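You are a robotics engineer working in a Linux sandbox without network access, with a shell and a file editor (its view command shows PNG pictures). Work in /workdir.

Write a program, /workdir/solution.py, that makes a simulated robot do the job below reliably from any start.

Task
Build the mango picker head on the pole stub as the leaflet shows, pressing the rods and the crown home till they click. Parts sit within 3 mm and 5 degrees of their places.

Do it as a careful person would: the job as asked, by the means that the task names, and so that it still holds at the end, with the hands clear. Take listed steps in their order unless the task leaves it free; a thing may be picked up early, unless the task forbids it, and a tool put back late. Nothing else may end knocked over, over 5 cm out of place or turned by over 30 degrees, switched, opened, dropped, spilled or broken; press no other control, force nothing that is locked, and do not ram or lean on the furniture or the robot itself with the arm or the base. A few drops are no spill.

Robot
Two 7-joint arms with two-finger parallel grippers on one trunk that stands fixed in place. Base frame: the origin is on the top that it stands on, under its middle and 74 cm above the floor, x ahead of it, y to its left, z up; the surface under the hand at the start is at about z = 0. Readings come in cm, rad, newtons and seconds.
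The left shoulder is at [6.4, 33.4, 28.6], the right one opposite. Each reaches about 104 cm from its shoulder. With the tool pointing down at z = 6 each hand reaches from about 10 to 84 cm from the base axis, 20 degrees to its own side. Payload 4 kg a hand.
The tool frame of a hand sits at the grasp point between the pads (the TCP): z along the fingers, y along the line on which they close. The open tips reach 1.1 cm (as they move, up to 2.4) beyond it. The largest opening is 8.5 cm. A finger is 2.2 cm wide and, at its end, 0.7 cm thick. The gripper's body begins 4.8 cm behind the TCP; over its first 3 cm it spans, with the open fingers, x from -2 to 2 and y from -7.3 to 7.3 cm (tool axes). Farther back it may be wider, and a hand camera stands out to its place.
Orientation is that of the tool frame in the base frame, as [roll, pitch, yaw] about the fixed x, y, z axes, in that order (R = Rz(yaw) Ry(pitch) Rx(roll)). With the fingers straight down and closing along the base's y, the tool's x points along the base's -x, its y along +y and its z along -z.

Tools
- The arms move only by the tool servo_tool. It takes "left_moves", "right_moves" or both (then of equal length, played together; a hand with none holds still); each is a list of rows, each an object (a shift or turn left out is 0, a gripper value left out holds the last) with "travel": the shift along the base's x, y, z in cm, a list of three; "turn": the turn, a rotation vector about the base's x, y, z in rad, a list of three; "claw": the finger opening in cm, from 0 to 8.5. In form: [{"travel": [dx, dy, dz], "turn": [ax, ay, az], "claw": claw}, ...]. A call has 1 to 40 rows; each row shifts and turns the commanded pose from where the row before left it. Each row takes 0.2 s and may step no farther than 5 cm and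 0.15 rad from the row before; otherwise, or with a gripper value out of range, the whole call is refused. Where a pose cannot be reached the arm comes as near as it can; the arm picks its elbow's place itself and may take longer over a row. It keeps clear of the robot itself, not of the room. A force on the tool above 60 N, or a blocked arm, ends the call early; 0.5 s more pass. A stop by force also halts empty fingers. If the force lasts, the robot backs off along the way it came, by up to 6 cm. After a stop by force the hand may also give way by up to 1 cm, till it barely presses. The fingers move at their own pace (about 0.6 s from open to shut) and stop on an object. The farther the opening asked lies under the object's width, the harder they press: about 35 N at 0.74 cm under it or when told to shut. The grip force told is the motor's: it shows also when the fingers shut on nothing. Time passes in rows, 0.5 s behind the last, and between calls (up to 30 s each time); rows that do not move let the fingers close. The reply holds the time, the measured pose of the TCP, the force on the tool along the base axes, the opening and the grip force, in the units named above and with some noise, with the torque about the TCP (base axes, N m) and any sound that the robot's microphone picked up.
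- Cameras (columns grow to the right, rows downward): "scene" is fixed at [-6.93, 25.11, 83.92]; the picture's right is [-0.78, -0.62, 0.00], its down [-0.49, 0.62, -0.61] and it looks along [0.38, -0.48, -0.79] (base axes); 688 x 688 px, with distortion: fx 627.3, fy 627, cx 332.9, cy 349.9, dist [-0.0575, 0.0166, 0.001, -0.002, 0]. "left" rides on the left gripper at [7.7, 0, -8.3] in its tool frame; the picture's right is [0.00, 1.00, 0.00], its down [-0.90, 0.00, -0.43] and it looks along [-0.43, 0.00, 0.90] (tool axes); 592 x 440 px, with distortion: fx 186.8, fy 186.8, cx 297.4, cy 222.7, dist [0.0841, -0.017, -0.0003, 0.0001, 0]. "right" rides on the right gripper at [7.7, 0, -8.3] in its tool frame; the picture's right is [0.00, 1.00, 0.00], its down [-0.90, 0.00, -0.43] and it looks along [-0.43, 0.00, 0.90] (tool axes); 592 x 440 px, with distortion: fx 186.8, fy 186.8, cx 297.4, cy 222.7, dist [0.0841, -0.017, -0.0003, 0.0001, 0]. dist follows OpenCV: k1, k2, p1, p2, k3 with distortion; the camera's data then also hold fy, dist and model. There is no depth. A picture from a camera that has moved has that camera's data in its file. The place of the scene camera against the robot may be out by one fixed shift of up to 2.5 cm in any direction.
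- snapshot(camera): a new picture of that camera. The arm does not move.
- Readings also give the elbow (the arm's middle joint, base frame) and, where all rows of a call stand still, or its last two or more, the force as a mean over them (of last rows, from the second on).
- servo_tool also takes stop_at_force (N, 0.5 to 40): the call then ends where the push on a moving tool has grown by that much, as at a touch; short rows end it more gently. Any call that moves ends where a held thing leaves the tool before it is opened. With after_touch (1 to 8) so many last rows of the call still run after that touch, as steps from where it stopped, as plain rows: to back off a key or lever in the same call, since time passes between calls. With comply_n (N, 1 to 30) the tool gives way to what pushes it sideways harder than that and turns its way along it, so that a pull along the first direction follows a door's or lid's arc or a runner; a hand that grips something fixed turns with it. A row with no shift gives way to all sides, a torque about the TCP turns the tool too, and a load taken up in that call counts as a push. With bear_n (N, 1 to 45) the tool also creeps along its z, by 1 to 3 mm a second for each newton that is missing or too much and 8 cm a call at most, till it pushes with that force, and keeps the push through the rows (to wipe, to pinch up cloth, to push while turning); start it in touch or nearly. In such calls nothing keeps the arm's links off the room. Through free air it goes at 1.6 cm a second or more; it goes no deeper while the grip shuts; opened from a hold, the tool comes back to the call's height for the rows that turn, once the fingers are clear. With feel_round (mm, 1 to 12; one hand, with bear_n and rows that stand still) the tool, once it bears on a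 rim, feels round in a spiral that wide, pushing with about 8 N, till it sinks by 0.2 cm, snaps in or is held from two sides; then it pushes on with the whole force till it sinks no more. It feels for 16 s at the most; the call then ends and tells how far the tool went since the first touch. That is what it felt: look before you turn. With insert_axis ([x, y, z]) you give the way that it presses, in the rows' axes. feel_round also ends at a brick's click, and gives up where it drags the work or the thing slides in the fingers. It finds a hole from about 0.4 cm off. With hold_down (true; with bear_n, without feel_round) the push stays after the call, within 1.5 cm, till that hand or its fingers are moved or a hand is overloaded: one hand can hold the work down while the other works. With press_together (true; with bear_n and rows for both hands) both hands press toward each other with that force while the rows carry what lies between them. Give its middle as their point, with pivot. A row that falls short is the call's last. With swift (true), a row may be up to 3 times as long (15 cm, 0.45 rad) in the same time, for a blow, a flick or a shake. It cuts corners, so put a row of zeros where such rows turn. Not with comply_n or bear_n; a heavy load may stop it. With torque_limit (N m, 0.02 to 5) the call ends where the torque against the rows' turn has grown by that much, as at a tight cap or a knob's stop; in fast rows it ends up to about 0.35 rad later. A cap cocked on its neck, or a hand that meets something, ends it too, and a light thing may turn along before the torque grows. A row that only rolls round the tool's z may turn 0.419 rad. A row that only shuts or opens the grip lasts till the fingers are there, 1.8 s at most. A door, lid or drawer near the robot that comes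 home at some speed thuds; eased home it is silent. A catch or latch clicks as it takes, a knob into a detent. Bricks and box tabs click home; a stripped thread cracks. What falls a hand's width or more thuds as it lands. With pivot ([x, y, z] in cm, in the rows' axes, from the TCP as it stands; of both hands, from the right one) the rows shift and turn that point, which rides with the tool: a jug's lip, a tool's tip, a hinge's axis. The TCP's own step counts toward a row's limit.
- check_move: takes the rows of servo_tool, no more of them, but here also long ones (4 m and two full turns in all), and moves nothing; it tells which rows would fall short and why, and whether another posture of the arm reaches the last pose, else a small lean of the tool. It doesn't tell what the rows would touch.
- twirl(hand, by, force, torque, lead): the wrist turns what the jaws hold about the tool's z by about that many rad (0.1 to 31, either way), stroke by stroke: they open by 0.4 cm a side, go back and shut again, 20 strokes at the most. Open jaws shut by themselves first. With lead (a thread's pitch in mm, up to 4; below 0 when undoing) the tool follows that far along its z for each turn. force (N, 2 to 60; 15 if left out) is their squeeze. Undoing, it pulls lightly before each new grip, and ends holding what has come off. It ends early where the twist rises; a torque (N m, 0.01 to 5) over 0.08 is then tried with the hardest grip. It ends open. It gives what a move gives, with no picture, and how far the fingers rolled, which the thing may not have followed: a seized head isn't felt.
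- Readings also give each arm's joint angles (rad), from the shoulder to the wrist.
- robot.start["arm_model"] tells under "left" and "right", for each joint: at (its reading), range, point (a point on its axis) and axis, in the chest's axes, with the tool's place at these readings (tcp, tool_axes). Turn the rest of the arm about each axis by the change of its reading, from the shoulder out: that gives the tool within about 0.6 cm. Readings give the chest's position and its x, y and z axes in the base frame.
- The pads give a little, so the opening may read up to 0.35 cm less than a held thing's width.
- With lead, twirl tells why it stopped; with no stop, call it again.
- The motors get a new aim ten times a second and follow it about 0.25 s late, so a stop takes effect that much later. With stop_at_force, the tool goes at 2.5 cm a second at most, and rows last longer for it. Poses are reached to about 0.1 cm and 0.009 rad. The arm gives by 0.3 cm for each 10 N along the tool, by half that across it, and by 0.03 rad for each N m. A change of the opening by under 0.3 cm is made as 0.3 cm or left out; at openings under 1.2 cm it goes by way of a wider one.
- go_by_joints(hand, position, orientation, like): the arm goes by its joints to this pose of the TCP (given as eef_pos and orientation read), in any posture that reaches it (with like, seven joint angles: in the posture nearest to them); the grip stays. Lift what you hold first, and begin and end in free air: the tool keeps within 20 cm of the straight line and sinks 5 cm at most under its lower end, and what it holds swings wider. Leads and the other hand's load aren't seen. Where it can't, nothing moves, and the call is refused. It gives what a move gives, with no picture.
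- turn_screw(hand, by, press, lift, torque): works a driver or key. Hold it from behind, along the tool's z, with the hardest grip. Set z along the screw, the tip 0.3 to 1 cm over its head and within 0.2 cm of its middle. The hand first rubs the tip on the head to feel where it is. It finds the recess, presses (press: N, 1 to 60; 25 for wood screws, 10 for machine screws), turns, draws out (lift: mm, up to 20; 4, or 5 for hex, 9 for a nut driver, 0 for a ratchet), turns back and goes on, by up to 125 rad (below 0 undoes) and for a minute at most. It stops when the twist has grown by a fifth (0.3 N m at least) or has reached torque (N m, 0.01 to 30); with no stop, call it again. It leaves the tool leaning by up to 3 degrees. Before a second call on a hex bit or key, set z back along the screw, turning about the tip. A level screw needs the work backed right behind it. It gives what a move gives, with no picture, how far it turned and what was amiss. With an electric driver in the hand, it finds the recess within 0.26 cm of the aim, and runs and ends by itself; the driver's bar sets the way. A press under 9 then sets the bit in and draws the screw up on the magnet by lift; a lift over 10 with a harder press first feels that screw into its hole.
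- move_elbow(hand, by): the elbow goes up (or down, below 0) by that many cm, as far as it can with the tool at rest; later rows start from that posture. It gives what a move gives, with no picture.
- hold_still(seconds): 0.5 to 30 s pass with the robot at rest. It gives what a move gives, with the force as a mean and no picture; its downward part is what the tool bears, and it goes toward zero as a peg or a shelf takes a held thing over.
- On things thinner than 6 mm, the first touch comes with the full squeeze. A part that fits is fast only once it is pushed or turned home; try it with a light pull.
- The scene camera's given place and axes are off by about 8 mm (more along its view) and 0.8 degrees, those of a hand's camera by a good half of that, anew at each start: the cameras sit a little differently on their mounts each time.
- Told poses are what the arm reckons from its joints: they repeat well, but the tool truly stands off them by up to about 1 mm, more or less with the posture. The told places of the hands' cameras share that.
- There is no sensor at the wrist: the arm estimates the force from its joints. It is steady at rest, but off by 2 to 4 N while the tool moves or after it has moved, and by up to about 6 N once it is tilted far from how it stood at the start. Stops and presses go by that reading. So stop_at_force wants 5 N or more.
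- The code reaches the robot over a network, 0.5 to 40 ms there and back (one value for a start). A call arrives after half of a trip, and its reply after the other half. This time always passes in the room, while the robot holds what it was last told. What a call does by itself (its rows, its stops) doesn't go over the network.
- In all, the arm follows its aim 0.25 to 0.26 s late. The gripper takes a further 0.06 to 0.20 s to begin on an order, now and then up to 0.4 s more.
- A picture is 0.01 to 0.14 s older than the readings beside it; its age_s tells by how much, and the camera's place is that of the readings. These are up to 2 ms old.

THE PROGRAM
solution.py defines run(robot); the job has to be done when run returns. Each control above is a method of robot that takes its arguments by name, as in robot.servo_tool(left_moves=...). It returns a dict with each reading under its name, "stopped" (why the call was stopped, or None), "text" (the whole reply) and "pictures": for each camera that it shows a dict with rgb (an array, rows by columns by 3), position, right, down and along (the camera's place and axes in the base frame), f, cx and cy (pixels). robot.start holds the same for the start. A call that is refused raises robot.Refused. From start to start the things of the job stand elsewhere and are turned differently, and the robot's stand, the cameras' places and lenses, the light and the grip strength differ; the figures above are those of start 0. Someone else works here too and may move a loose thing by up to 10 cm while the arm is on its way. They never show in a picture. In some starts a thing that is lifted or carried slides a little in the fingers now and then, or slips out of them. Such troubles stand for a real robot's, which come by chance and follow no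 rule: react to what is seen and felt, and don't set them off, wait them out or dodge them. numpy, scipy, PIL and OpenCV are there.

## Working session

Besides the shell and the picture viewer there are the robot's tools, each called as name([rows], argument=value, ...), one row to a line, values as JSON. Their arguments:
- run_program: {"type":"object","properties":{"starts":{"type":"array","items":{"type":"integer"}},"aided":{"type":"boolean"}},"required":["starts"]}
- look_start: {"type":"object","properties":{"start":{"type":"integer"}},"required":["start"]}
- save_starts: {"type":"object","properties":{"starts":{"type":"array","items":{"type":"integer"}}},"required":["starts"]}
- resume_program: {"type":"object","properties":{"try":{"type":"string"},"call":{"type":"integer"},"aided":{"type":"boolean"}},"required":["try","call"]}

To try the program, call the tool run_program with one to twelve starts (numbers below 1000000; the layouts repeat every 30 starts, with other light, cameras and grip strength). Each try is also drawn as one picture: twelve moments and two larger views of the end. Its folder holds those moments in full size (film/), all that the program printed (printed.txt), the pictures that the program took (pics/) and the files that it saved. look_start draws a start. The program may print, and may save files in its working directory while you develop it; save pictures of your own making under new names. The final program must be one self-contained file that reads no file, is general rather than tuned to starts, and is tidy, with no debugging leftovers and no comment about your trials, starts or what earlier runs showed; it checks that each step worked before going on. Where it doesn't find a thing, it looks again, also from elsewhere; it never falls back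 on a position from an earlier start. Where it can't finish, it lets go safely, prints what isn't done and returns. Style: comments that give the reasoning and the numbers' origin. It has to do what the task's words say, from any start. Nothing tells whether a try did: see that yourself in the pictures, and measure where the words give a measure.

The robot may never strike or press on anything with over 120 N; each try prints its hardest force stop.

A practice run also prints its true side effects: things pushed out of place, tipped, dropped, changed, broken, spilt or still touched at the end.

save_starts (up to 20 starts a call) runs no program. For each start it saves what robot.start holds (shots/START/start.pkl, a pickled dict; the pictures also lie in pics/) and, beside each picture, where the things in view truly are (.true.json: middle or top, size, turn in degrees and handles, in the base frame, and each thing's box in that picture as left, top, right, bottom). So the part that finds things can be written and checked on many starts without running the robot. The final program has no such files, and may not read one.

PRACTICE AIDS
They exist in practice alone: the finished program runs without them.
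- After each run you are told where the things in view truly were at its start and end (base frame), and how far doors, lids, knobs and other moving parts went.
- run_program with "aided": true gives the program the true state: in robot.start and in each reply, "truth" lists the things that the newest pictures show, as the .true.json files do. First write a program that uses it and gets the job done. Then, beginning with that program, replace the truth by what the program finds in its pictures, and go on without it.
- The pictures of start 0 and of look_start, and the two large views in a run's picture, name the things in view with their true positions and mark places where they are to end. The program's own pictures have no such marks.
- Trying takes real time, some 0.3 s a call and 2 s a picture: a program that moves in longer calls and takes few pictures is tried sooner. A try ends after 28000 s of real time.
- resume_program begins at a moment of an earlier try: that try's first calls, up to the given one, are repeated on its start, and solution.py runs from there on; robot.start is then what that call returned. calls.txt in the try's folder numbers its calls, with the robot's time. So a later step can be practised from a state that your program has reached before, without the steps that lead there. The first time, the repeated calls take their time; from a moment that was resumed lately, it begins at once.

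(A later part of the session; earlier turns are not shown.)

```bash
cd /workdir/runs; for r in 023_start0 023_start13 023_start7; do echo $r; grep -B7 -m1 "TROUBLE.*joints' range" $r/log.txt | sed 's/approached as far as the arm can//; s/(1 is at the shoulder)//' | cut -c1-250; done; grep -B9 -m1 "TROUBLE.*not in the fingers" 023_start7/log.txt | cut -c1-200
```

```text
023_start0
   #69 t185 l servo 3  p[50.9, 12.78, 11.82] F[-0.4, -1.1, -1.0] w3.03/35.4 el[33.1, 9.79, 50.79] q3 -0.21 q7 0.58  
> put_back  #69
> lay_over  #69
   #70 t193 l servo 27  p[46.95, -7.51, 8.18] F[-1.6, -0.9, -1.8] w3.03/34.7 el[15.09, -7.51, 35.59] q3 0.78 q7 -2.03  
   #71 t197 l servo 16 {'stop_at_force': 8} p[46.93, -7.57, 5.28] F[-2.1, -3.2, 3.2] w3.03/35.0 el[15.51, -7.7, 33.4] q3 0.77 q7 -2.06  
   #72 t198 l servo 1 {'claw': 5.4} p[46.91, -7.57, 5.13] F[-1.9, -0.3, 0.2] w5.37/0.0 el[15.5, -7.69, 33.3] q3 0.77 q7 -2.06  
   #73 t202 l servo 18  p[43.5, -13.54, 9.55] F[-0.9, -0.9, -0.1] w5.4/0.1 el[19.0, -7.0, 28.9] q3 0.77 q7 -2.03 {'left hand out of reach, ': 'row 17 (row 17: joint 6 at its end ; short by 0.4 cm and 0.0 rad)'} 
  TROUBLE in lay_over: the arm is at the end of its joints' range
023_start13
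   #70 t181 l servo 19  p[46.15, 19.78, 12.2] F[-0.1, -0.4, -0.2] w1.79/40.8 el[46.71, 40.69, 36.19] q3 -1.75 q7 3.06 {'left hand out of reach, ': 'row 2 (row 2: joint 6, 7 at its end ; short by 1.5 cm and 0.105 rad)'} 
   #71 t182 l move_ 0  p[46.14, 19.78, 12.18] F[-0.2, -0.4, -0.2] w1.79/40.4 el[46.71, 40.69, 36.19] q3 -1.75 q7 3.06 {'left hand out of reach, ': 'row 1'} 
   #72 t183 l servo 19  p[45.88, 19.29, 12.27] F[-0.2, -0.6, 0.0] w1.79/40.5 el[46.71, 40.72, 35.89] q3 -1.77 q7 3.06 {'left hand out of reach, ': 'row 2 (row 2: joint 6, 7 at its end ; short by 1.5 cm and 0.105 rad)'} 
   #73 t184 l move_ 0  p[45.82, 19.22, 12.2] F[0.2, -1.1, 0.1] w1.79/40.9 el[46.8, 40.7, 35.8] q3 -1.77 q7 3.06 {'left hand out of reach, ': 'row 1'} 
   #74 t185 l servo 17  p[45.56, 18.69, 12.18] F[0.7, -1.1, -0.2] w1.79/40.7 el[46.9, 40.6, 35.18] q3 -1.79 q7 3.06 {'left hand out of reach, ': 'row 2 (row 2: joint 6, 7 at its end ; short by 1.5 cm and 0.105 rad)'} 
   #75 t186 l servo 19  p[45.35, 18.68, 14.36] F[0.2, -0.3, -1.2] w1.79/40.6 el[46.5, 40.58, 37.41] q3 -1.80 q7 3.06 {'left hand out of reach, ': 'row 2 (row 2: joint 6, 7 at its end ; short by 0.8 cm and 0.0 rad)'} 
   #76 t187 l servo 18  p[45.08, 18.14, 14.23] F[0.4, -0.6, 0.1] w1.79/41.1 el[46.62, 40.5, 36.88] q3 -1.82 q7 3.06 {'left hand out of reach, ': 'row 2 (row 2: joint 6, 7 at its end ; short by 1.4 cm and 0.105 rad)'} 
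  TROUBLE in set_in: the arm is at the end of its joints' range
023_start7
   #96 t230 r servo 3  p[46.39, -28.01, 8.19] F[-1.2, 4.4, -3.7] w5.43/13.9 el[38.49, -18.2, 50.89] q3 -0.01 q7 0.39  
> put_back  #96
> lay_over  #96
   #97 t238 r servo 27  p[48.2, 9.19, 6.5] F[-0.1, 6.0, -4.2] w5.43/13.7 el[17.48, 7.39, 30.1] q3 0.88 q7 -2.01  
   #98 t242 r servo 16 {'stop_at_force': 8} p[48.21, 9.21, 3.41] F[1.0, 5.2, -1.7] w5.43/14.0 el[18.2, 7.31, 27.7] q3 0.87 q7 -2.04  
   #99 t243 r servo 1 {'claw': 7.6} p[48.22, 9.2, 3.42] F[0.9, 5.3, -1.4] w7.68/0.0 el[18.2, 7.31, 27.7] q3 0.87 q7 -2.04  
   #100 t245 r servo 18  p[46.45, 12.04, 5.45] F[0.7, 2.3, -1.4] w7.68/0.0 el[21.6, 5.89, 24.79] q3 0.76 q7 -2.04 {'right hand out of reach, ': 'row 9 (row 9: joint 4, 6 at its end ; short by 0.6 cm and 0.017 rad)'} 
  TROUBLE in lay_over: the arm is at the end of its joints' range
  fit cushion q0.59 [48.74, 8.19, 2.51] yaw -60.7 lean 87.1 moved [-0.03, 0.04, 0.0] | err [0.09, -0.06, -0.21] dyaw -0.0 tilt 90 z [-0.6, 6.3]
   #115 t275 r servo 1  p[52.5, 1.41, 8.33] F[-1.2, -4.1, 0.3] w7.68/0.0 el[41.4, -27.9, 50.71] q3 -0.21 q7 2.15  
   #116 t280 r servo 24 {'stop_at_force': 8} p[50.09, 5.72, 3.32] F[-0.3, -5.3, 2.3] w7.68/0.0 el[42.51, -25.4, 48.0] q3 -0.24 q7 2.17  
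   #117 t281 r servo 1 {'claw': 4.7} p[50.11, 5.72, 3.33] F[-0.1, -5.3, 2.3] w5.4/14.8 el[42.51, -25.4, 48.0] q3 -0.24 q7 2.17  
   #118 t282 r servo 2  p[50.11, 5.65, 5.37] F[-1.3, -4.4, -0.2] w5.4/15.0 el[41.79, -25.6, 49.39] q3 -0.25 q7 2.15  
> set_in  #118
   #119 t286 r servo 18  p[33.12, 5.26, 15.61] F[-0.6, 1.7, 1.1] w5.43/15.2 el[6.5, -5.2, 60.21] q3 0.30 q7 0.94  
  PIC 32 #120 right w 5.43 mount [0.2637, 0.0875, -0.0034, 0.0005, -0.0012, -0.001] tool [33.12, 5.26, 15.61] [0.6287, 2.3267, -0.2466]
  fit cushion q0.23 [33.55, 4.87, 12.9] yaw -30.3 lean 0.2 moved [-0.15, -0.07, 0.15] | err [-0.44, 0.16, 0.25] dyaw 0.0 tilt 2 z [12.6, 15.9]
  TROUBLE in set_in: the cushion is not in the fingers as it was taken
```

```bash
cd /workdir; ls; ls dev; wc -l dev/p*.py
```

```text
dev
pics
runs
shots
solution.py
start0
a.png
b.png
base.py
col.py
crop.py
e1.py
e2.py
e3.py
e4.py
e5.py
e6.py
elb.py
fitdims.py
geo.py
lib.py
m_scene0.png
m_scene1.png
m_scene2.png
mast.py
mk.sh
mo.py
mont.py
p1_shapes.py
p2_v1.py
p2_v2.py
p2_vision.py
p3_motion.py
p3_v1.py
p3_v2.py
p4_task.py
p4_v1.py
p4_v2.py
p9_log.py
quals.py
slides.py
sub.py
t_c.py
t_cal.py
t_cush.py
t_fall.py
t_find.py
t_h.py
t_lie.py
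t_lie2.py
t_plan.py
t_r.py
t_rod.py
t_s.py
t_up.py
t_up2.py
tri.py
truth.py
x_chk.py
x_drop.py
x_flip.py
x_inj.py
   391 dev/p1_shapes.py
   248 dev/p2_v1.py
   347 dev/p2_v2.py
   362 dev/p2_vision.py
   198 dev/p3_motion.py
   165 dev/p3_v1.py
   180 dev/p3_v2.py
   678 dev/p4_task.py
   438 dev/p4_v1.py
   626 dev/p4_v2.py
   119 dev/p9_log.py
  3752 total
```

```bash
cd /workdir/dev; cat p1_shapes.py
```

```text
"""Builds the mango picker head on the pole stub, in the leaflet's order:
hub on the hex spigot, cushion on the hub's peg, three neighbouring rods, the
other three, crown on the rods. Rods and crown are pressed till they click.

Every part is found by colour, measured by fitting its known outline to the
hand camera's pictures, and measured again in the fingers before it is set in.
Lengths are in cm, angles in rad and forces in N, in the base frame.
"""
import itertools
from dataclasses import dataclass, replace

import cv2
import numpy as np
from scipy.spatial.transform import Rotation

X, Y, Z = np.eye(3)
PI = np.pi


# ---------------------------------------------------------------- geometry

def rot(vector):
    return Rotation.from_rotvec(vector).as_matrix()


def rotvec(matrix):
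    return Rotation.from_matrix(matrix).as_rotvec()


def norm(v):
    return np.linalg.norm(v, axis=-1)


def unit(v):
    return v / np.maximum(norm(v), 1e-12)[..., None]


def wrap(angle, period=2 * PI):
    return (angle + period / 2) % period - period / 2


def heading(angle):
    return np.array([np.cos(angle), np.sin(angle), 0.0])


def swing(a, b):
    """The shortest rotation that takes direction a to direction b."""
    axis = np.cross(a, b)
    return rot(unit(axis) * np.arctan2(norm(axis), a @ b))


def ring(radius, count, z=0.0, first=0.0):
    return np.array([radius * heading(first + 2 * PI * k / count) + z * Z for k in range(count)])


def corners(x, y, z=0.0):
    return np.array([(x, y, z), (-x, y, z), (-x, -y, z), (x, -y, z)], float)


def grid(xs, ys, zs):
    return np.array(list(itertools.product(xs, ys, zs)), float)


def border(x, y, z=0.0, count=4):
    """Points along the four sides of a rectangle."""
    c = corners(x, y, z)
    return np.vstack([np.linspace(a, b, count, endpoint=False) for a, b in zip(c, np.roll(c, -1, 0))])


class Pose:
    """A rigid placement: point in parent = R @ point + p."""

    def __init__(self, p=(0, 0, 0), R=None):
        self.p = np.array(p, float)
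        self.R = np.eye(3) if R is None else R

    def __matmul__(self, other):
        return Pose(self(other.p), self.R @ other.R)

    def __call__(self, points):
        return np.asarray(points, float) @ self.R.T + self.p

    def inv(self):
        return Pose(-self.p @ self.R, self.R.T)

    def shifted(self, by):
        return Pose(self.p + by, self.R)

    def turned(self, by, about):
        return Pose(rot(by) @ (self.p - about) + about, rot(by) @ self.R)

    @property
    def axis(self):
        return self.R[:, 2]

    @property
    def lean(self):
        """Angle between the own z and straight up."""
        return np.arccos(np.clip(self.R[2, 2], -1, 1))

    @property
    def yaw(self):
        level = swing(self.axis, Z) @ self.R
        return np.arctan2(level[1, 0], level[0, 0])


def upright(p, yaw=0.0):
    return Pose(p, rot(Z * yaw))


def balls(a, b, radius):
    """A capsule as a chain of balls: rows of x, y, z and radius."""
    a, b = np.array(a, float), np.array(b, float)
    centres = np.linspace(a, b, int(norm(b - a) / radius) + 2)
    return np.c_[centres, np.full(len(centres), radius)]


def placed(pose, chain):
    return np.c_[pose(chain[:, :3]), chain[:, 3]]


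def gap(a, b):
    return (norm(a[:, None, :3] - b[:, :3]) - a[:, None, 3] - b[:, 3]).min()


class Shape:
    """A part as convex solids (for hiding and clearance) and edge samples (for fitting)."""

    def __init__(self):
        self.points = np.zeros((0, 3))
        self.tangents = np.zeros((0, 3))
        self.flanks = np.zeros((0, 7))  # cylinder stations: centre, axis, radius
        self.solids = np.zeros((0, 14, 4))  # 14 planes each: normal . x <= offset

    def _edge(self, points, tangents):
        self.points = np.vstack([self.points, points])
        self.tangents = np.vstack([self.tangents, tangents])

    def solid(self, normals, offsets):
        planes = np.c_[normals, offsets]
        self.solids = np.concatenate([self.solids, planes[None, np.arange(14) % len(planes)]])

    def line(self, a, b, count):
        a, b = np.array(a, float), np.array(b, float)
        self._edge(a + (np.arange(count)[:, None] + 0.5) / count * (b - a), np.tile(unit(b - a), (count, 1)))

    def circle(self, centre, radius, count, axis=Z):
        out = ring(1, count, first=PI / count) @ swing(Z, axis).T
        self._edge(np.array(centre) + radius * out, np.cross(axis, out))

    def cylinder(self, a, b, radius, stations=0, rims=(0, 0)):
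        a, b = np.array(a, float), np.array(b, float)
        axis = unit(b - a)
        for k in range(stations):
            self.flanks = np.vstack([self.flanks, np.r_[a + (k + 0.5) / stations * (b - a), axis, radius]])
        for centre, count in zip((a, b), rims):
            if count:
                self.circle(centre, radius, count, axis)
        out = ring(1, 12) @ swing(Z, axis).T  # an inscribed 12-gon never hides its own rims
        self.solid(np.r_[out, [axis, -axis]], np.r_[out @ a + radius * np.cos(PI / 12), axis @ b, -axis @ a])

    def prism(self, outline, z0, z1, foot=0, top=0, upright_edges=0):
        """outline runs anticlockwise; the counts are samples on each edge."""
        normals, offsets = [Z, -Z], [z1, -z0]
        for a, b in zip(outline, np.roll(outline, -1, 0)):
            normals.append(unit(np.cross(b - a, Z)))
            offsets.append(normals[-1] @ a)
            for start, end, count in ((a + z0 * Z, b + z0 * Z, foot), (a + z1 * Z, b + z1 * Z, top),
                                      (a + z0 * Z, a + z1 * Z, upright_edges)):
                if count:
                    self.line(start, end, count)
        self.solid(normals, offsets)

    def add(self, other, offset):
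        """Takes in another shape, shifted by offset."""
        self._edge(other.points + offset, other.tangents)
        self.flanks = np.vstack([self.flanks, other.flanks + np.r_[offset, np.zeros(4)]])
        solids = other.solids.copy()
        solids[..., 3] += solids[..., :3] @ offset
        self.solids = np.concatenate([self.solids, solids])

    def outline(self, eye):
        """Edge samples and their directions; cylinder flanks depend on the eye's place."""
        centre, axis, radius = self.flanks[:, :3], self.flanks[:, 3:6], self.flanks[:, 6:]
        to_eye = eye - centre
        to_eye -= axis * (to_eye * axis).sum(1, keepdims=True)
        k = np.minimum(radius / np.maximum(norm(to_eye), 1e-6)[:, None], 1)
        across = np.cross(axis, unit(to_eye)) * np.sqrt(1 - k * k) * radius
        centre = centre + unit(to_eye) * k * radius
        return (np.vstack([self.points, centre + across, centre - across]),
                np.vstack([self.tangents, axis, axis]))

    def hides(self, points, eye):
        """Which lines of sight from the eye to the points pass through a solid."""
        normals, offsets = self.solids[..., :3], self.solids[..., 3] - 0.03
        near = (points @ normals.reshape(-1, 3).T).reshape(len(points), *offsets.shape) - offsets
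        far = normals @ eye - offsets
        cross = near / np.where(near == far, 1e-9, near - far)
        enter = np.where(near > 0, np.where(far > 0, 2, cross), 0).max(2)
        leave = np.where((far > 0) & (near <= 0), cross, 1).min(2)
        return (enter < leave).any(1)

    def distance(self, points):
        """Distance to the solids, a little too small near their corners."""
        planes = self.solids.reshape(-1, 4)
        return (points @ planes[:, :3].T - planes[:, 3]).reshape(len(points), -1, 14).max(2).min(1)


# ------------------------------------------------------------------- parts
# Sizes were measured by fitting these outlines to close pictures from many
# sides. Each part's origin is the middle of its foot.

PITCH_RADIUS = 4.8  # circle of the six sockets, on hub and crown alike
SIXTH = PI / 3
POLE_TOP = 5.0  # the hub's sleeve comes to rest here
SPIGOT_TOP = 7.7
DISC_TOP = 4.0  # on the hub; cushion and rods come to rest here
SOCKET_TOP = 5.4
PEG_TOP = 6.0
PEG_WIDTH = 1.8
CUSHION_WIDTH = 5.8
CUSHION_HEIGHT = 3.1
ROD_WIDTH = 0.8
ROD_LENGTH = 11.0
CROWN_DEPTH = 1.2  # how far the rods reach into the crown
BLOCK_TOP = 3.4
BLOCK_HOLES = grid((-5, 0, 5), (-2.75, 2.75), (0.8,))  # where the rods' feet stand


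class Part(Shape):
    """A shape with what the search needs to know of it.

    probes: (colour, points, weight); a positive weight wants that colour at
    the points, a negative one wants it absent. period: the turn about its z
    after which it looks the same, 0 if it is round.
    """

    def __init__(self, name, period, radius, height):
        super().__init__()
        self.name, self.period, self.radius, self.height = name, period, radius, height
        self.probes = []

    @property
    def balls(self):
        """The part as rows of x, y, z and radius, to keep it clear of others while it is carried."""
        return np.r_[np.c_[self.points, np.zeros(len(self.points))][::4], self.flanks[:, [0, 1, 2, 6]]]

    def either_way(self, pose):
        """The pose, and the one in which the part fills the same room with top and foot swapped."""
        return [pose, pose @ Pose(Z * self.height, rot(X * PI))]


def make_stub():
    part = Part("pole stub", PI, 1.6, SPIGOT_TOP)
    part.prism(corners(5, 4), 0, 0.56, foot=10, top=10)
    for screw in corners(3.8, 2.8, 0.7):
        part.circle(screw, 0.4, 10)
    part.cylinder((0, 0, 0.56), (0, 0, POLE_TOP), 1.6, 6, (20, 20))
    # The spigot's flats face along the plate's long side, as the hub's sockets do.
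    part.prism(ring(0.95, 6, first=PI / 6), POLE_TOP, 7.45, top=3, upright_edges=4)
    part.prism(ring(0.78, 6, first=PI / 6), 7.45, SPIGOT_TOP, top=3)
    part.probes = [("grey", border(4.2, 3.2, 0.5), 1.3), ("grey", border(6.2, 5.2), -1),
                   ("grey", grid((0,), (0,), (1, 2, 3, 4)), -0.5)]
    return part


def make_hub():
    part = Part("hub", SIXTH, 5.8, PEG_TOP)
    part.cylinder((0, 0, 0), (0, 0, 3.4), 1.8, 4, (20, 0))
    part.cylinder((0, 0, 3.4), (0, 0, 3.8), 5.8)
    for a, b in zip(ring(1, 6, first=PI / 6), ring(1, 6, first=PI / 2)):  # the hex hole in the sleeve
        part.line(a, b, 4)
    part.circle((0, 0, 3.95), 5.82, 72)
    for socket in ring(PITCH_RADIUS, 6):
        part.cylinder(socket + DISC_TOP * Z, socket + SOCKET_TOP * Z, 0.89, 3, (12, 16))
        part.circle(socket + 5.38 * Z, 0.42, 12)
    part.cylinder((0, 0, DISC_TOP), (0, 0, 5.82), PEG_WIDTH / 2, 3, (12, 16))
    part.probes = [("red", np.r_[ring(5.2, 12, 4), ring(2.5, 6, 4)], 1), ("red", ring(7, 16, 4), -1),
                   ("grey", ring(7.5, 16, 4), -0.5)]
    return part


def make_cushion(width=CUSHION_WIDTH):
    """The foam cushion; in a grip it is squashed to that width along its y."""
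    part = Part("cushion", 0, CUSHION_WIDTH / 2, CUSHION_HEIGHT)
    part.cylinder((0, 0, 0), (0, 0, 2.76), part.radius, 5 if width == CUSHION_WIDTH else 0, (40, 48))
    part.cylinder((0, 0, 2.76), (0, 0, CUSHION_HEIGHT), 2.6)
    part.points[:, 1] *= width / CUSHION_WIDTH
    part.solids[..., 1] /= width / CUSHION_WIDTH
    part.probes = [("dark", np.r_[ring(2.3, 10, 3), ring(1, 4, 3), ring(2.3, 6, 1)], 1),
                   ("grey", ring(4.6, 16, 2), -1)]
    return part


def make_hole():
    """The rim of the blind hole in the cushion's underside."""
    part = Part("hole", 0, PEG_WIDTH / 2, 0)
    part.circle((0, 0, 0), part.radius, 24)
    return part


def make_crown():
    part = Part("crown", SIXTH, 5.75, 6.9)
    for radius, z in itertools.product((4.48, 5.11), (0.3, 1.8)):
        part.circle((0, 0, z), radius, 54)
    for a, b in zip(ring(1, 18), ring(1, 18, first=PI / 9)):
        part.prism(np.array([5.11 * a, 5.11 * b, 4.55 * b, 4.55 * a]), 0.3, 1.8)
    inside = [ring(PITCH_RADIUS, 18, 1)]
    for out in ring(1, 6):
        part.cylinder(PITCH_RADIUS * out, PITCH_RADIUS * out + 1.8 * Z, 0.93, 2, (12, 14))
        # Each finger rises straight and then bends inward in two pieces.
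        knots = [r * out + z * Z for r, z in ((4.8, 1.8), (4.8, 4.13), (4.23, 5.79), (3.31, 6.63))]
        for k in range(3):
            part.cylinder(knots[k], knots[k + 1], 0.36, 3, (0, 10 if k == 2 else 0))
        inside.append(knots[1:3])
    part.probes = [("yellow", np.vstack(inside), 1.2), ("yellow", np.r_[ring(1.5, 6, 1), ring(7.5, 12, 1)], -0.7),
                   ("red", ring(3, 6, 1), -0.5), ("grey", np.r_[ring(1.5, 6, 1), ring(7, 12, 1)], -0.5)]
    return part


def make_rod():
    part = Part("rod", 0, ROD_WIDTH / 2, ROD_LENGTH)
    part.cylinder((0, 0, 0.08), (0, 0, ROD_LENGTH - 0.08), part.radius, 24, (12, 12))
    part.probes = [("steel", grid((0,), (0,), np.arange(0.25, ROD_LENGTH, 0.5)), 1)]
    return part


def make_block():
    part = Part("rod block", PI, 7.8, BLOCK_TOP)
    part.prism(corners(7.8, 5.2), 0, BLOCK_TOP, foot=8, top=20, upright_edges=3)
    for hole in BLOCK_HOLES:
        part.circle((*hole[:2], BLOCK_TOP), 0.48, 8)
    top = np.r_[border(7.0, 4.4, BLOCK_TOP, 6), grid((-2.5, 2.5), (-2, 0, 2), (BLOCK_TOP,))]
    part.probes = [("pale", top, 1.2), ("pale", border(8.8, 6.2, BLOCK_TOP, 6), -1)]
    return part


def make_leaflet():
    """A card 42 wide that leans back by 30 degrees, on a foot 19.3 deep."""
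    part = Part("leaflet", 2 * PI, 21, 26.5)
    up, out = np.array([0, 0.5, 0.866]), np.array([0, -0.866, 0.5])

    def face(x, s):
        return x * X - 9.65 * Y + s * up

    rim = [face(-21, 0), face(21, 0), face(21, 30.6), face(-21, 30.6)]
    for a, b in zip(rim, np.roll(rim, -1, 0)):
        part.line(a, b, 24)
    part.solid([out, X, -X, Y, Z, -Z], [out @ rim[0], 21, 21, 9.65, 26.5, 0])
    rows = (1.2, 8, 15, 22)
    paper = [face(x, 1.2) for x in range(-16, 17, 4)] + [face(x, s) for x in (-19.8, -10, 0, 10, 19.8) for s in rows]
    beside = [face(x, 0) - 1.5 * Y for x in range(-20, 21, 4)] + [face(x, s) for x in (-23, 23) for s in rows[:2]]
    part.probes = [("paper", np.array(paper), 1), ("paper", np.array(beside), -1)]
    return part


STUB, HUB, CUSHION, CROWN = make_stub(), make_hub(), make_cushion(), make_crown()
ROD, BLOCK, LEAFLET, HOLE = make_rod(), make_block(), make_leaflet(), make_hole()


class Thing:
    """A part at a pose."""

    def __init__(self, part, pose):
        self.part, self.pose = part, pose

    @property
    def middle(self):
        return self.pose(Z * self.part.height / 2)

    def hides(self, points, eye):
        back = self.pose.inv()
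        return self.part.hides(back(points), back(eye))

    def distance(self, points):
        return self.part.distance(self.pose.inv()(points))


def tip_reach(opening):
    """How far the finger tips reach beyond the TCP: 2.4 shut, 1.1 open, on the links' arc."""
    return np.interp(opening, (0, 2, 4, 6, 8.5), (2.4, 2.35, 2.2, 1.85, 1.1))


def gripper_shape(opening):
    """Pads, finger links and body in the tool frame, a little large, to mask them in pictures."""
    shape, tip, half = Shape(), tip_reach(opening), opening / 2
    boxes = ((1.2, half - 0.08, half + 0.85, tip - 4, tip + 0.1), (0.9, half, half + 1.5, tip - 4, tip - 0.4),
             (1.5, half, half + 3.3, tip - 6.5, tip - 3.6), (2.1, 0, max(4, half + 3.3), -9, tip - 5.8))
    for (x, y0, y1, z0, z1), side in itertools.product(boxes, (1, -1)):
        shape.prism(corners(x, (y1 - y0) / 2) + side * (y0 + y1) / 2 * Y, z0, z1)
    return shape
```

```bash
cd /workdir/dev; cat p3_motion.py
```

```text
# ------------------------------------------------------------------ motion

class Trouble(Exception):
    """Something went other than planned; the step has to be looked at anew."""


class Cramped(Trouble):
    """The arm cannot go on from the posture that it is in."""


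FELL_SHORT = "the arm is at the end of its joints' range"


def down(yaw, pitch=0.0):
    """Fingers down, camera toward -x at yaw 0; pitch swings the fingers away from the camera."""
    return rot(Z * yaw) @ rot(-Y * pitch) @ np.diag([-1.0, 1.0, -1.0])


def hand_yaw(tool):
    return Pose(R=tool.R @ down(0)).yaw


def hand_balls(opening):
    """The hand in the tool frame: the pads to size, all behind them up to 1 cm too large."""
    tip, half = tip_reach(opening), opening / 2
    finger = np.vstack([balls((-0.7, half + 0.4, tip - z), (0.7, half + 0.4, tip - z), 0.45) for z in (0.45, 1.3)]
                       + [balls((0, half + 0.5, tip - 2.2), (0, half + 0.8, tip - 3.6), 1.2),
                          balls((0, half + 1.6, tip - 5.4), (0, max(half, 2.5) + 1, -8.5), 2)])
    return np.vstack([finger, finger * (1, -1, 1, 1), balls((0, 0, -10), (0, 0, -HAND), 5.2),
                      balls((-4.7, 0, -9.5), (7.5, 0, -9.5), 3.2), balls((6, -2.5, -16), (6, 2.5, -16), 3.5)])


UPPER_ARM, FOREARM, HAND = 42.1, 31.45, 30.95  # from the arm model
# The camera mast between the arms, as the hand cameras show it: foot, plate and pole.
MAST = np.vstack([balls((0, 0, 0), (0, 0, 5), 5.4), balls((-9, 0, 9.5), (6, 0, 9.5), 3.4),
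                  balls((0, 0, 11), (-17, 0, 70), 3)])


def make_stand():
    """The mast's foot and the arms' columns, whose grey edges are not to be taken for a part."""
    shape = Shape()
    shape.prism(corners(10, 6.5) - 2 * X, 0, 13)
    for y in (-33, 33):
        shape.cylinder((6, y, 0), (6, y, 34), 7.5)
    return Thing(shape, Pose())


class Arm:
    """One arm: its last readings, its postures and its plain moves."""

    def __init__(self, robot, side):
        self.robot, self.side = robot, side
        self.sign = 1 if side == "left" else -1
        self.shoulder = np.array([6, 33 * self.sign, 28.55])
        self.column = balls(self.shoulder * (1, 1, 0), self.shoulder, 6)
        self.ready = Pose((36, 16 * self.sign, 40), down(-self.sign * PI / 2))  # over the table, looking across it
        self.park = Pose((55, 27 * self.sign, 75), rot(-Y * 1.05) @ down(PI))  # high enough for the other to pass
        self.parked = np.r_[self.links(self.park), placed(self.park, hand_balls(8.5))]
        self.camera = Camera()
        self.clicks = 0
        self.read(robot.start)
        self.aim = self.pose  # the commanded pose, from which the next rows count

    def read(self, reply):
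        orientation = Rotation.from_euler("xyz", reply[f"{self.side}_orientation"])
        self.pose = Pose(reply[f"{self.side}_eef_pos"], orientation.as_matrix())
        self.force = np.array(reply[f"{self.side}_contact_force"])
        self.opening = reply[f"{self.side}_grip_width"]
        heard = str(reply.get("heard"))
        self.clicks += heard.count("snap") + heard.count("click")
        if "out of reach" in reply.get("text", ""):  # a row that falls short is the call's last
            return reply.get("stopped") or FELL_SHORT
        return reply.get("stopped")

    def posture(self, tool):
        """Joint angles with the elbow straight above the line from shoulder to wrist."""
        reach = tool.p - HAND * tool.axis - self.shoulder
        span, azimuth = norm(reach), np.arctan2(reach[1], reach[0])
        cosines = ((UPPER_ARM ** 2 + span ** 2 - FOREARM ** 2) / (2 * UPPER_ARM * span),
                   (span ** 2 - UPPER_ARM ** 2 - FOREARM ** 2) / (2 * UPPER_ARM * FOREARM))
        opened, elbow = np.arccos(np.clip(cosines, -1, 1))
        lift = np.arccos(reach[2] / span) - opened
        M = rot(-Y * (lift + elbow)) @ rot(-Z * azimuth) @ tool.R @ rot(Z * PI)
        return np.array([-self.sign * azimuth, lift, 0, elbow, self.sign * np.arctan2(M[1, 2], M[0, 2]),
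                         np.arccos(np.clip(M[2, 2], -1, 1)), self.sign * np.arctan2(M[2, 1], -M[2, 0])])

    def strain(self, tool):
        """0 for an easy posture, 1 where a joint is a little short of its limit."""
        elbow, swivel, wrist, roll = np.abs(self.posture(tool)[3:])
        return max(0, (0.9 - elbow) / 0.7, (elbow - 2.2) / 0.3, (swivel - 1) / 1.5, (wrist - 1.7) / 0.3,
                   (roll - 1.8) / 1.05)

    def links(self, tool):
        azimuth, lift = self.posture(tool)[:2] * (-self.sign, 1)
        elbow = self.shoulder + UPPER_ARM * (np.sin(lift) * heading(azimuth) + np.cos(lift) * Z)
        return np.r_[balls(self.shoulder, elbow, 6), balls(elbow, tool.p - HAND * tool.axis, 5.5)]

    def arc(self, goal):
        """Poses from here to the goal round the shoulder, the wrist rolling the way that its range allows."""
        def polar(tool):
            x, y, _ = tool.p - self.shoulder
            azimuth, yaw = np.arctan2(y, x), hand_yaw(tool)
            rolled = azimuth + PI - self.sign * self.posture(tool)[6]
            return np.r_[np.hypot(x, y), azimuth, tool.p[2], rolled + wrap(yaw - rolled), rotvec(down(yaw).T @ tool.R)]

        def way(*knots):
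            for a, b in zip(knots, knots[1:]):
                count = max(np.hypot(b[0] - a[0], (b[1] - a[1]) * max(a[0], b[0])) / 2.5, norm(b[3:] - a[3:]) / 0.14)
                for s in np.linspace(a, b, int(count) + 1, endpoint=False):
                    yield Pose(self.shoulder * (1, 1, 0) + s[0] * heading(s[1]) + s[2] * Z, down(s[3]) @ rot(s[4:]))
            yield goal

        # The wrist cannot bend far back toward the shoulder, so a leaning hand may have to stand up on the way.
        start, end = polar(self.pose), polar(goal)
        ways = [list(way(start, *((start + share * (end - start)) * (1, 1, 1, 1, 0, 0, 0) for share in shares), end))
                for shares in ((), (0.25, 0.75), (0.05, 0.95))]
        return min(ways, key=lambda poses: max(1, *(self.strain(pose.shifted(5 * Z)) for pose in poses[1:])))

    def call(self, control, **arguments):
        try:
            return self.read(control(**arguments))
        except self.robot.Refused as refusal:
            raise Trouble(f"a move was refused: {refusal}") from None

    def play(self, rows, **options):
        """Plays the rows and returns why they were stopped, if they were."""
        for k in range(0, len(rows), 40):
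            stopped = self.call(self.robot.servo_tool, **{f"{self.side}_moves": rows[k:k + 40]}, **options)
            if stopped:
                self.aim = self.pose
                return stopped
        return None

    def move(self, path, step, **options):
        rows = []
        for pose in path:
            shift, turn = pose.p - self.aim.p, rotvec(pose.R @ self.aim.R.T)
            count = int(max(norm(shift) / step, norm(turn) / 0.145) + 0.999) or 1
            rows += [{"travel": (shift / count).tolist(), "turn": (turn / count).tolist()}] * count
            self.aim = pose
        return self.play(rows, **options)

    def follow(self, *path, step=1.5):
        """Moves through free air along the poses, and ends within the joints' steps of about 1 mm."""
        for _ in range(3):
            stopped = self.move(path, step)
            if stopped:
                raise (Cramped if stopped == FELL_SHORT else Trouble)(stopped)
            miss = path[-1].inv() @ self.pose
            if norm(miss.p) < 0.16 and norm(rotvec(miss.R)) < 0.012:
                return
            self.aim, path = self.pose, path[-1:]
        if norm(miss.p) > 1:
            raise Trouble(f"the {self.side} arm does not get to its goal")

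    def rise(self, by):
        self.follow(Pose(np.r_[self.aim.p[:2], self.pose.p[2] + by], self.aim.R))

    def rise_to(self, z):
        """Goes up to that height, or as far as the arm can."""
        if self.pose.p[2] < z:
            self.move([Pose(np.r_[self.aim.p[:2], z], self.aim.R)], 1.5)

    def feel(self, shift, force, step):
        """Shifts the tool step by step, and tells whether a touch of that force ended it."""
        stopped = self.move([self.aim.shifted(shift)], step, stop_at_force=force)
        if stopped and "as much as was asked" not in stopped:
            raise Trouble(stopped)
        return bool(stopped)

    def claw(self, opening):
        self.play([{"claw": float(np.clip(opening, 0, 8.5))}])

    def jump(self, tool):
        """Goes by the joints, which also brings the arm into the posture that the planning assumes."""
        stopped = self.call(self.robot.go_by_joints, hand=self.side, position=tool.p.tolist(),
                            orientation=Rotation.from_matrix(tool.R).as_euler("xyz").tolist(),
                            like=self.posture(tool).tolist())
        self.aim = self.pose
        if stopped:
            raise Trouble(stopped)

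    def lift_elbow(self):
        """Takes the elbow as high as it goes, which is the posture that the planning assumes."""
        self.call(self.robot.move_elbow, hand=self.side, by=30)
        self.aim = self.pose

    def unwind(self):
        """Starts afresh from high over the table, provided that the hand gets clear of the things first."""
        self.rise_to(self.ready.p[2])
        if self.pose.p[2] > 24:
            self.jump(self.ready)

    def look(self):
        picture = self.robot.snapshot(camera=self.side)["pictures"][self.side]
        return View(picture, self.camera, self.pose, self.opening)
```

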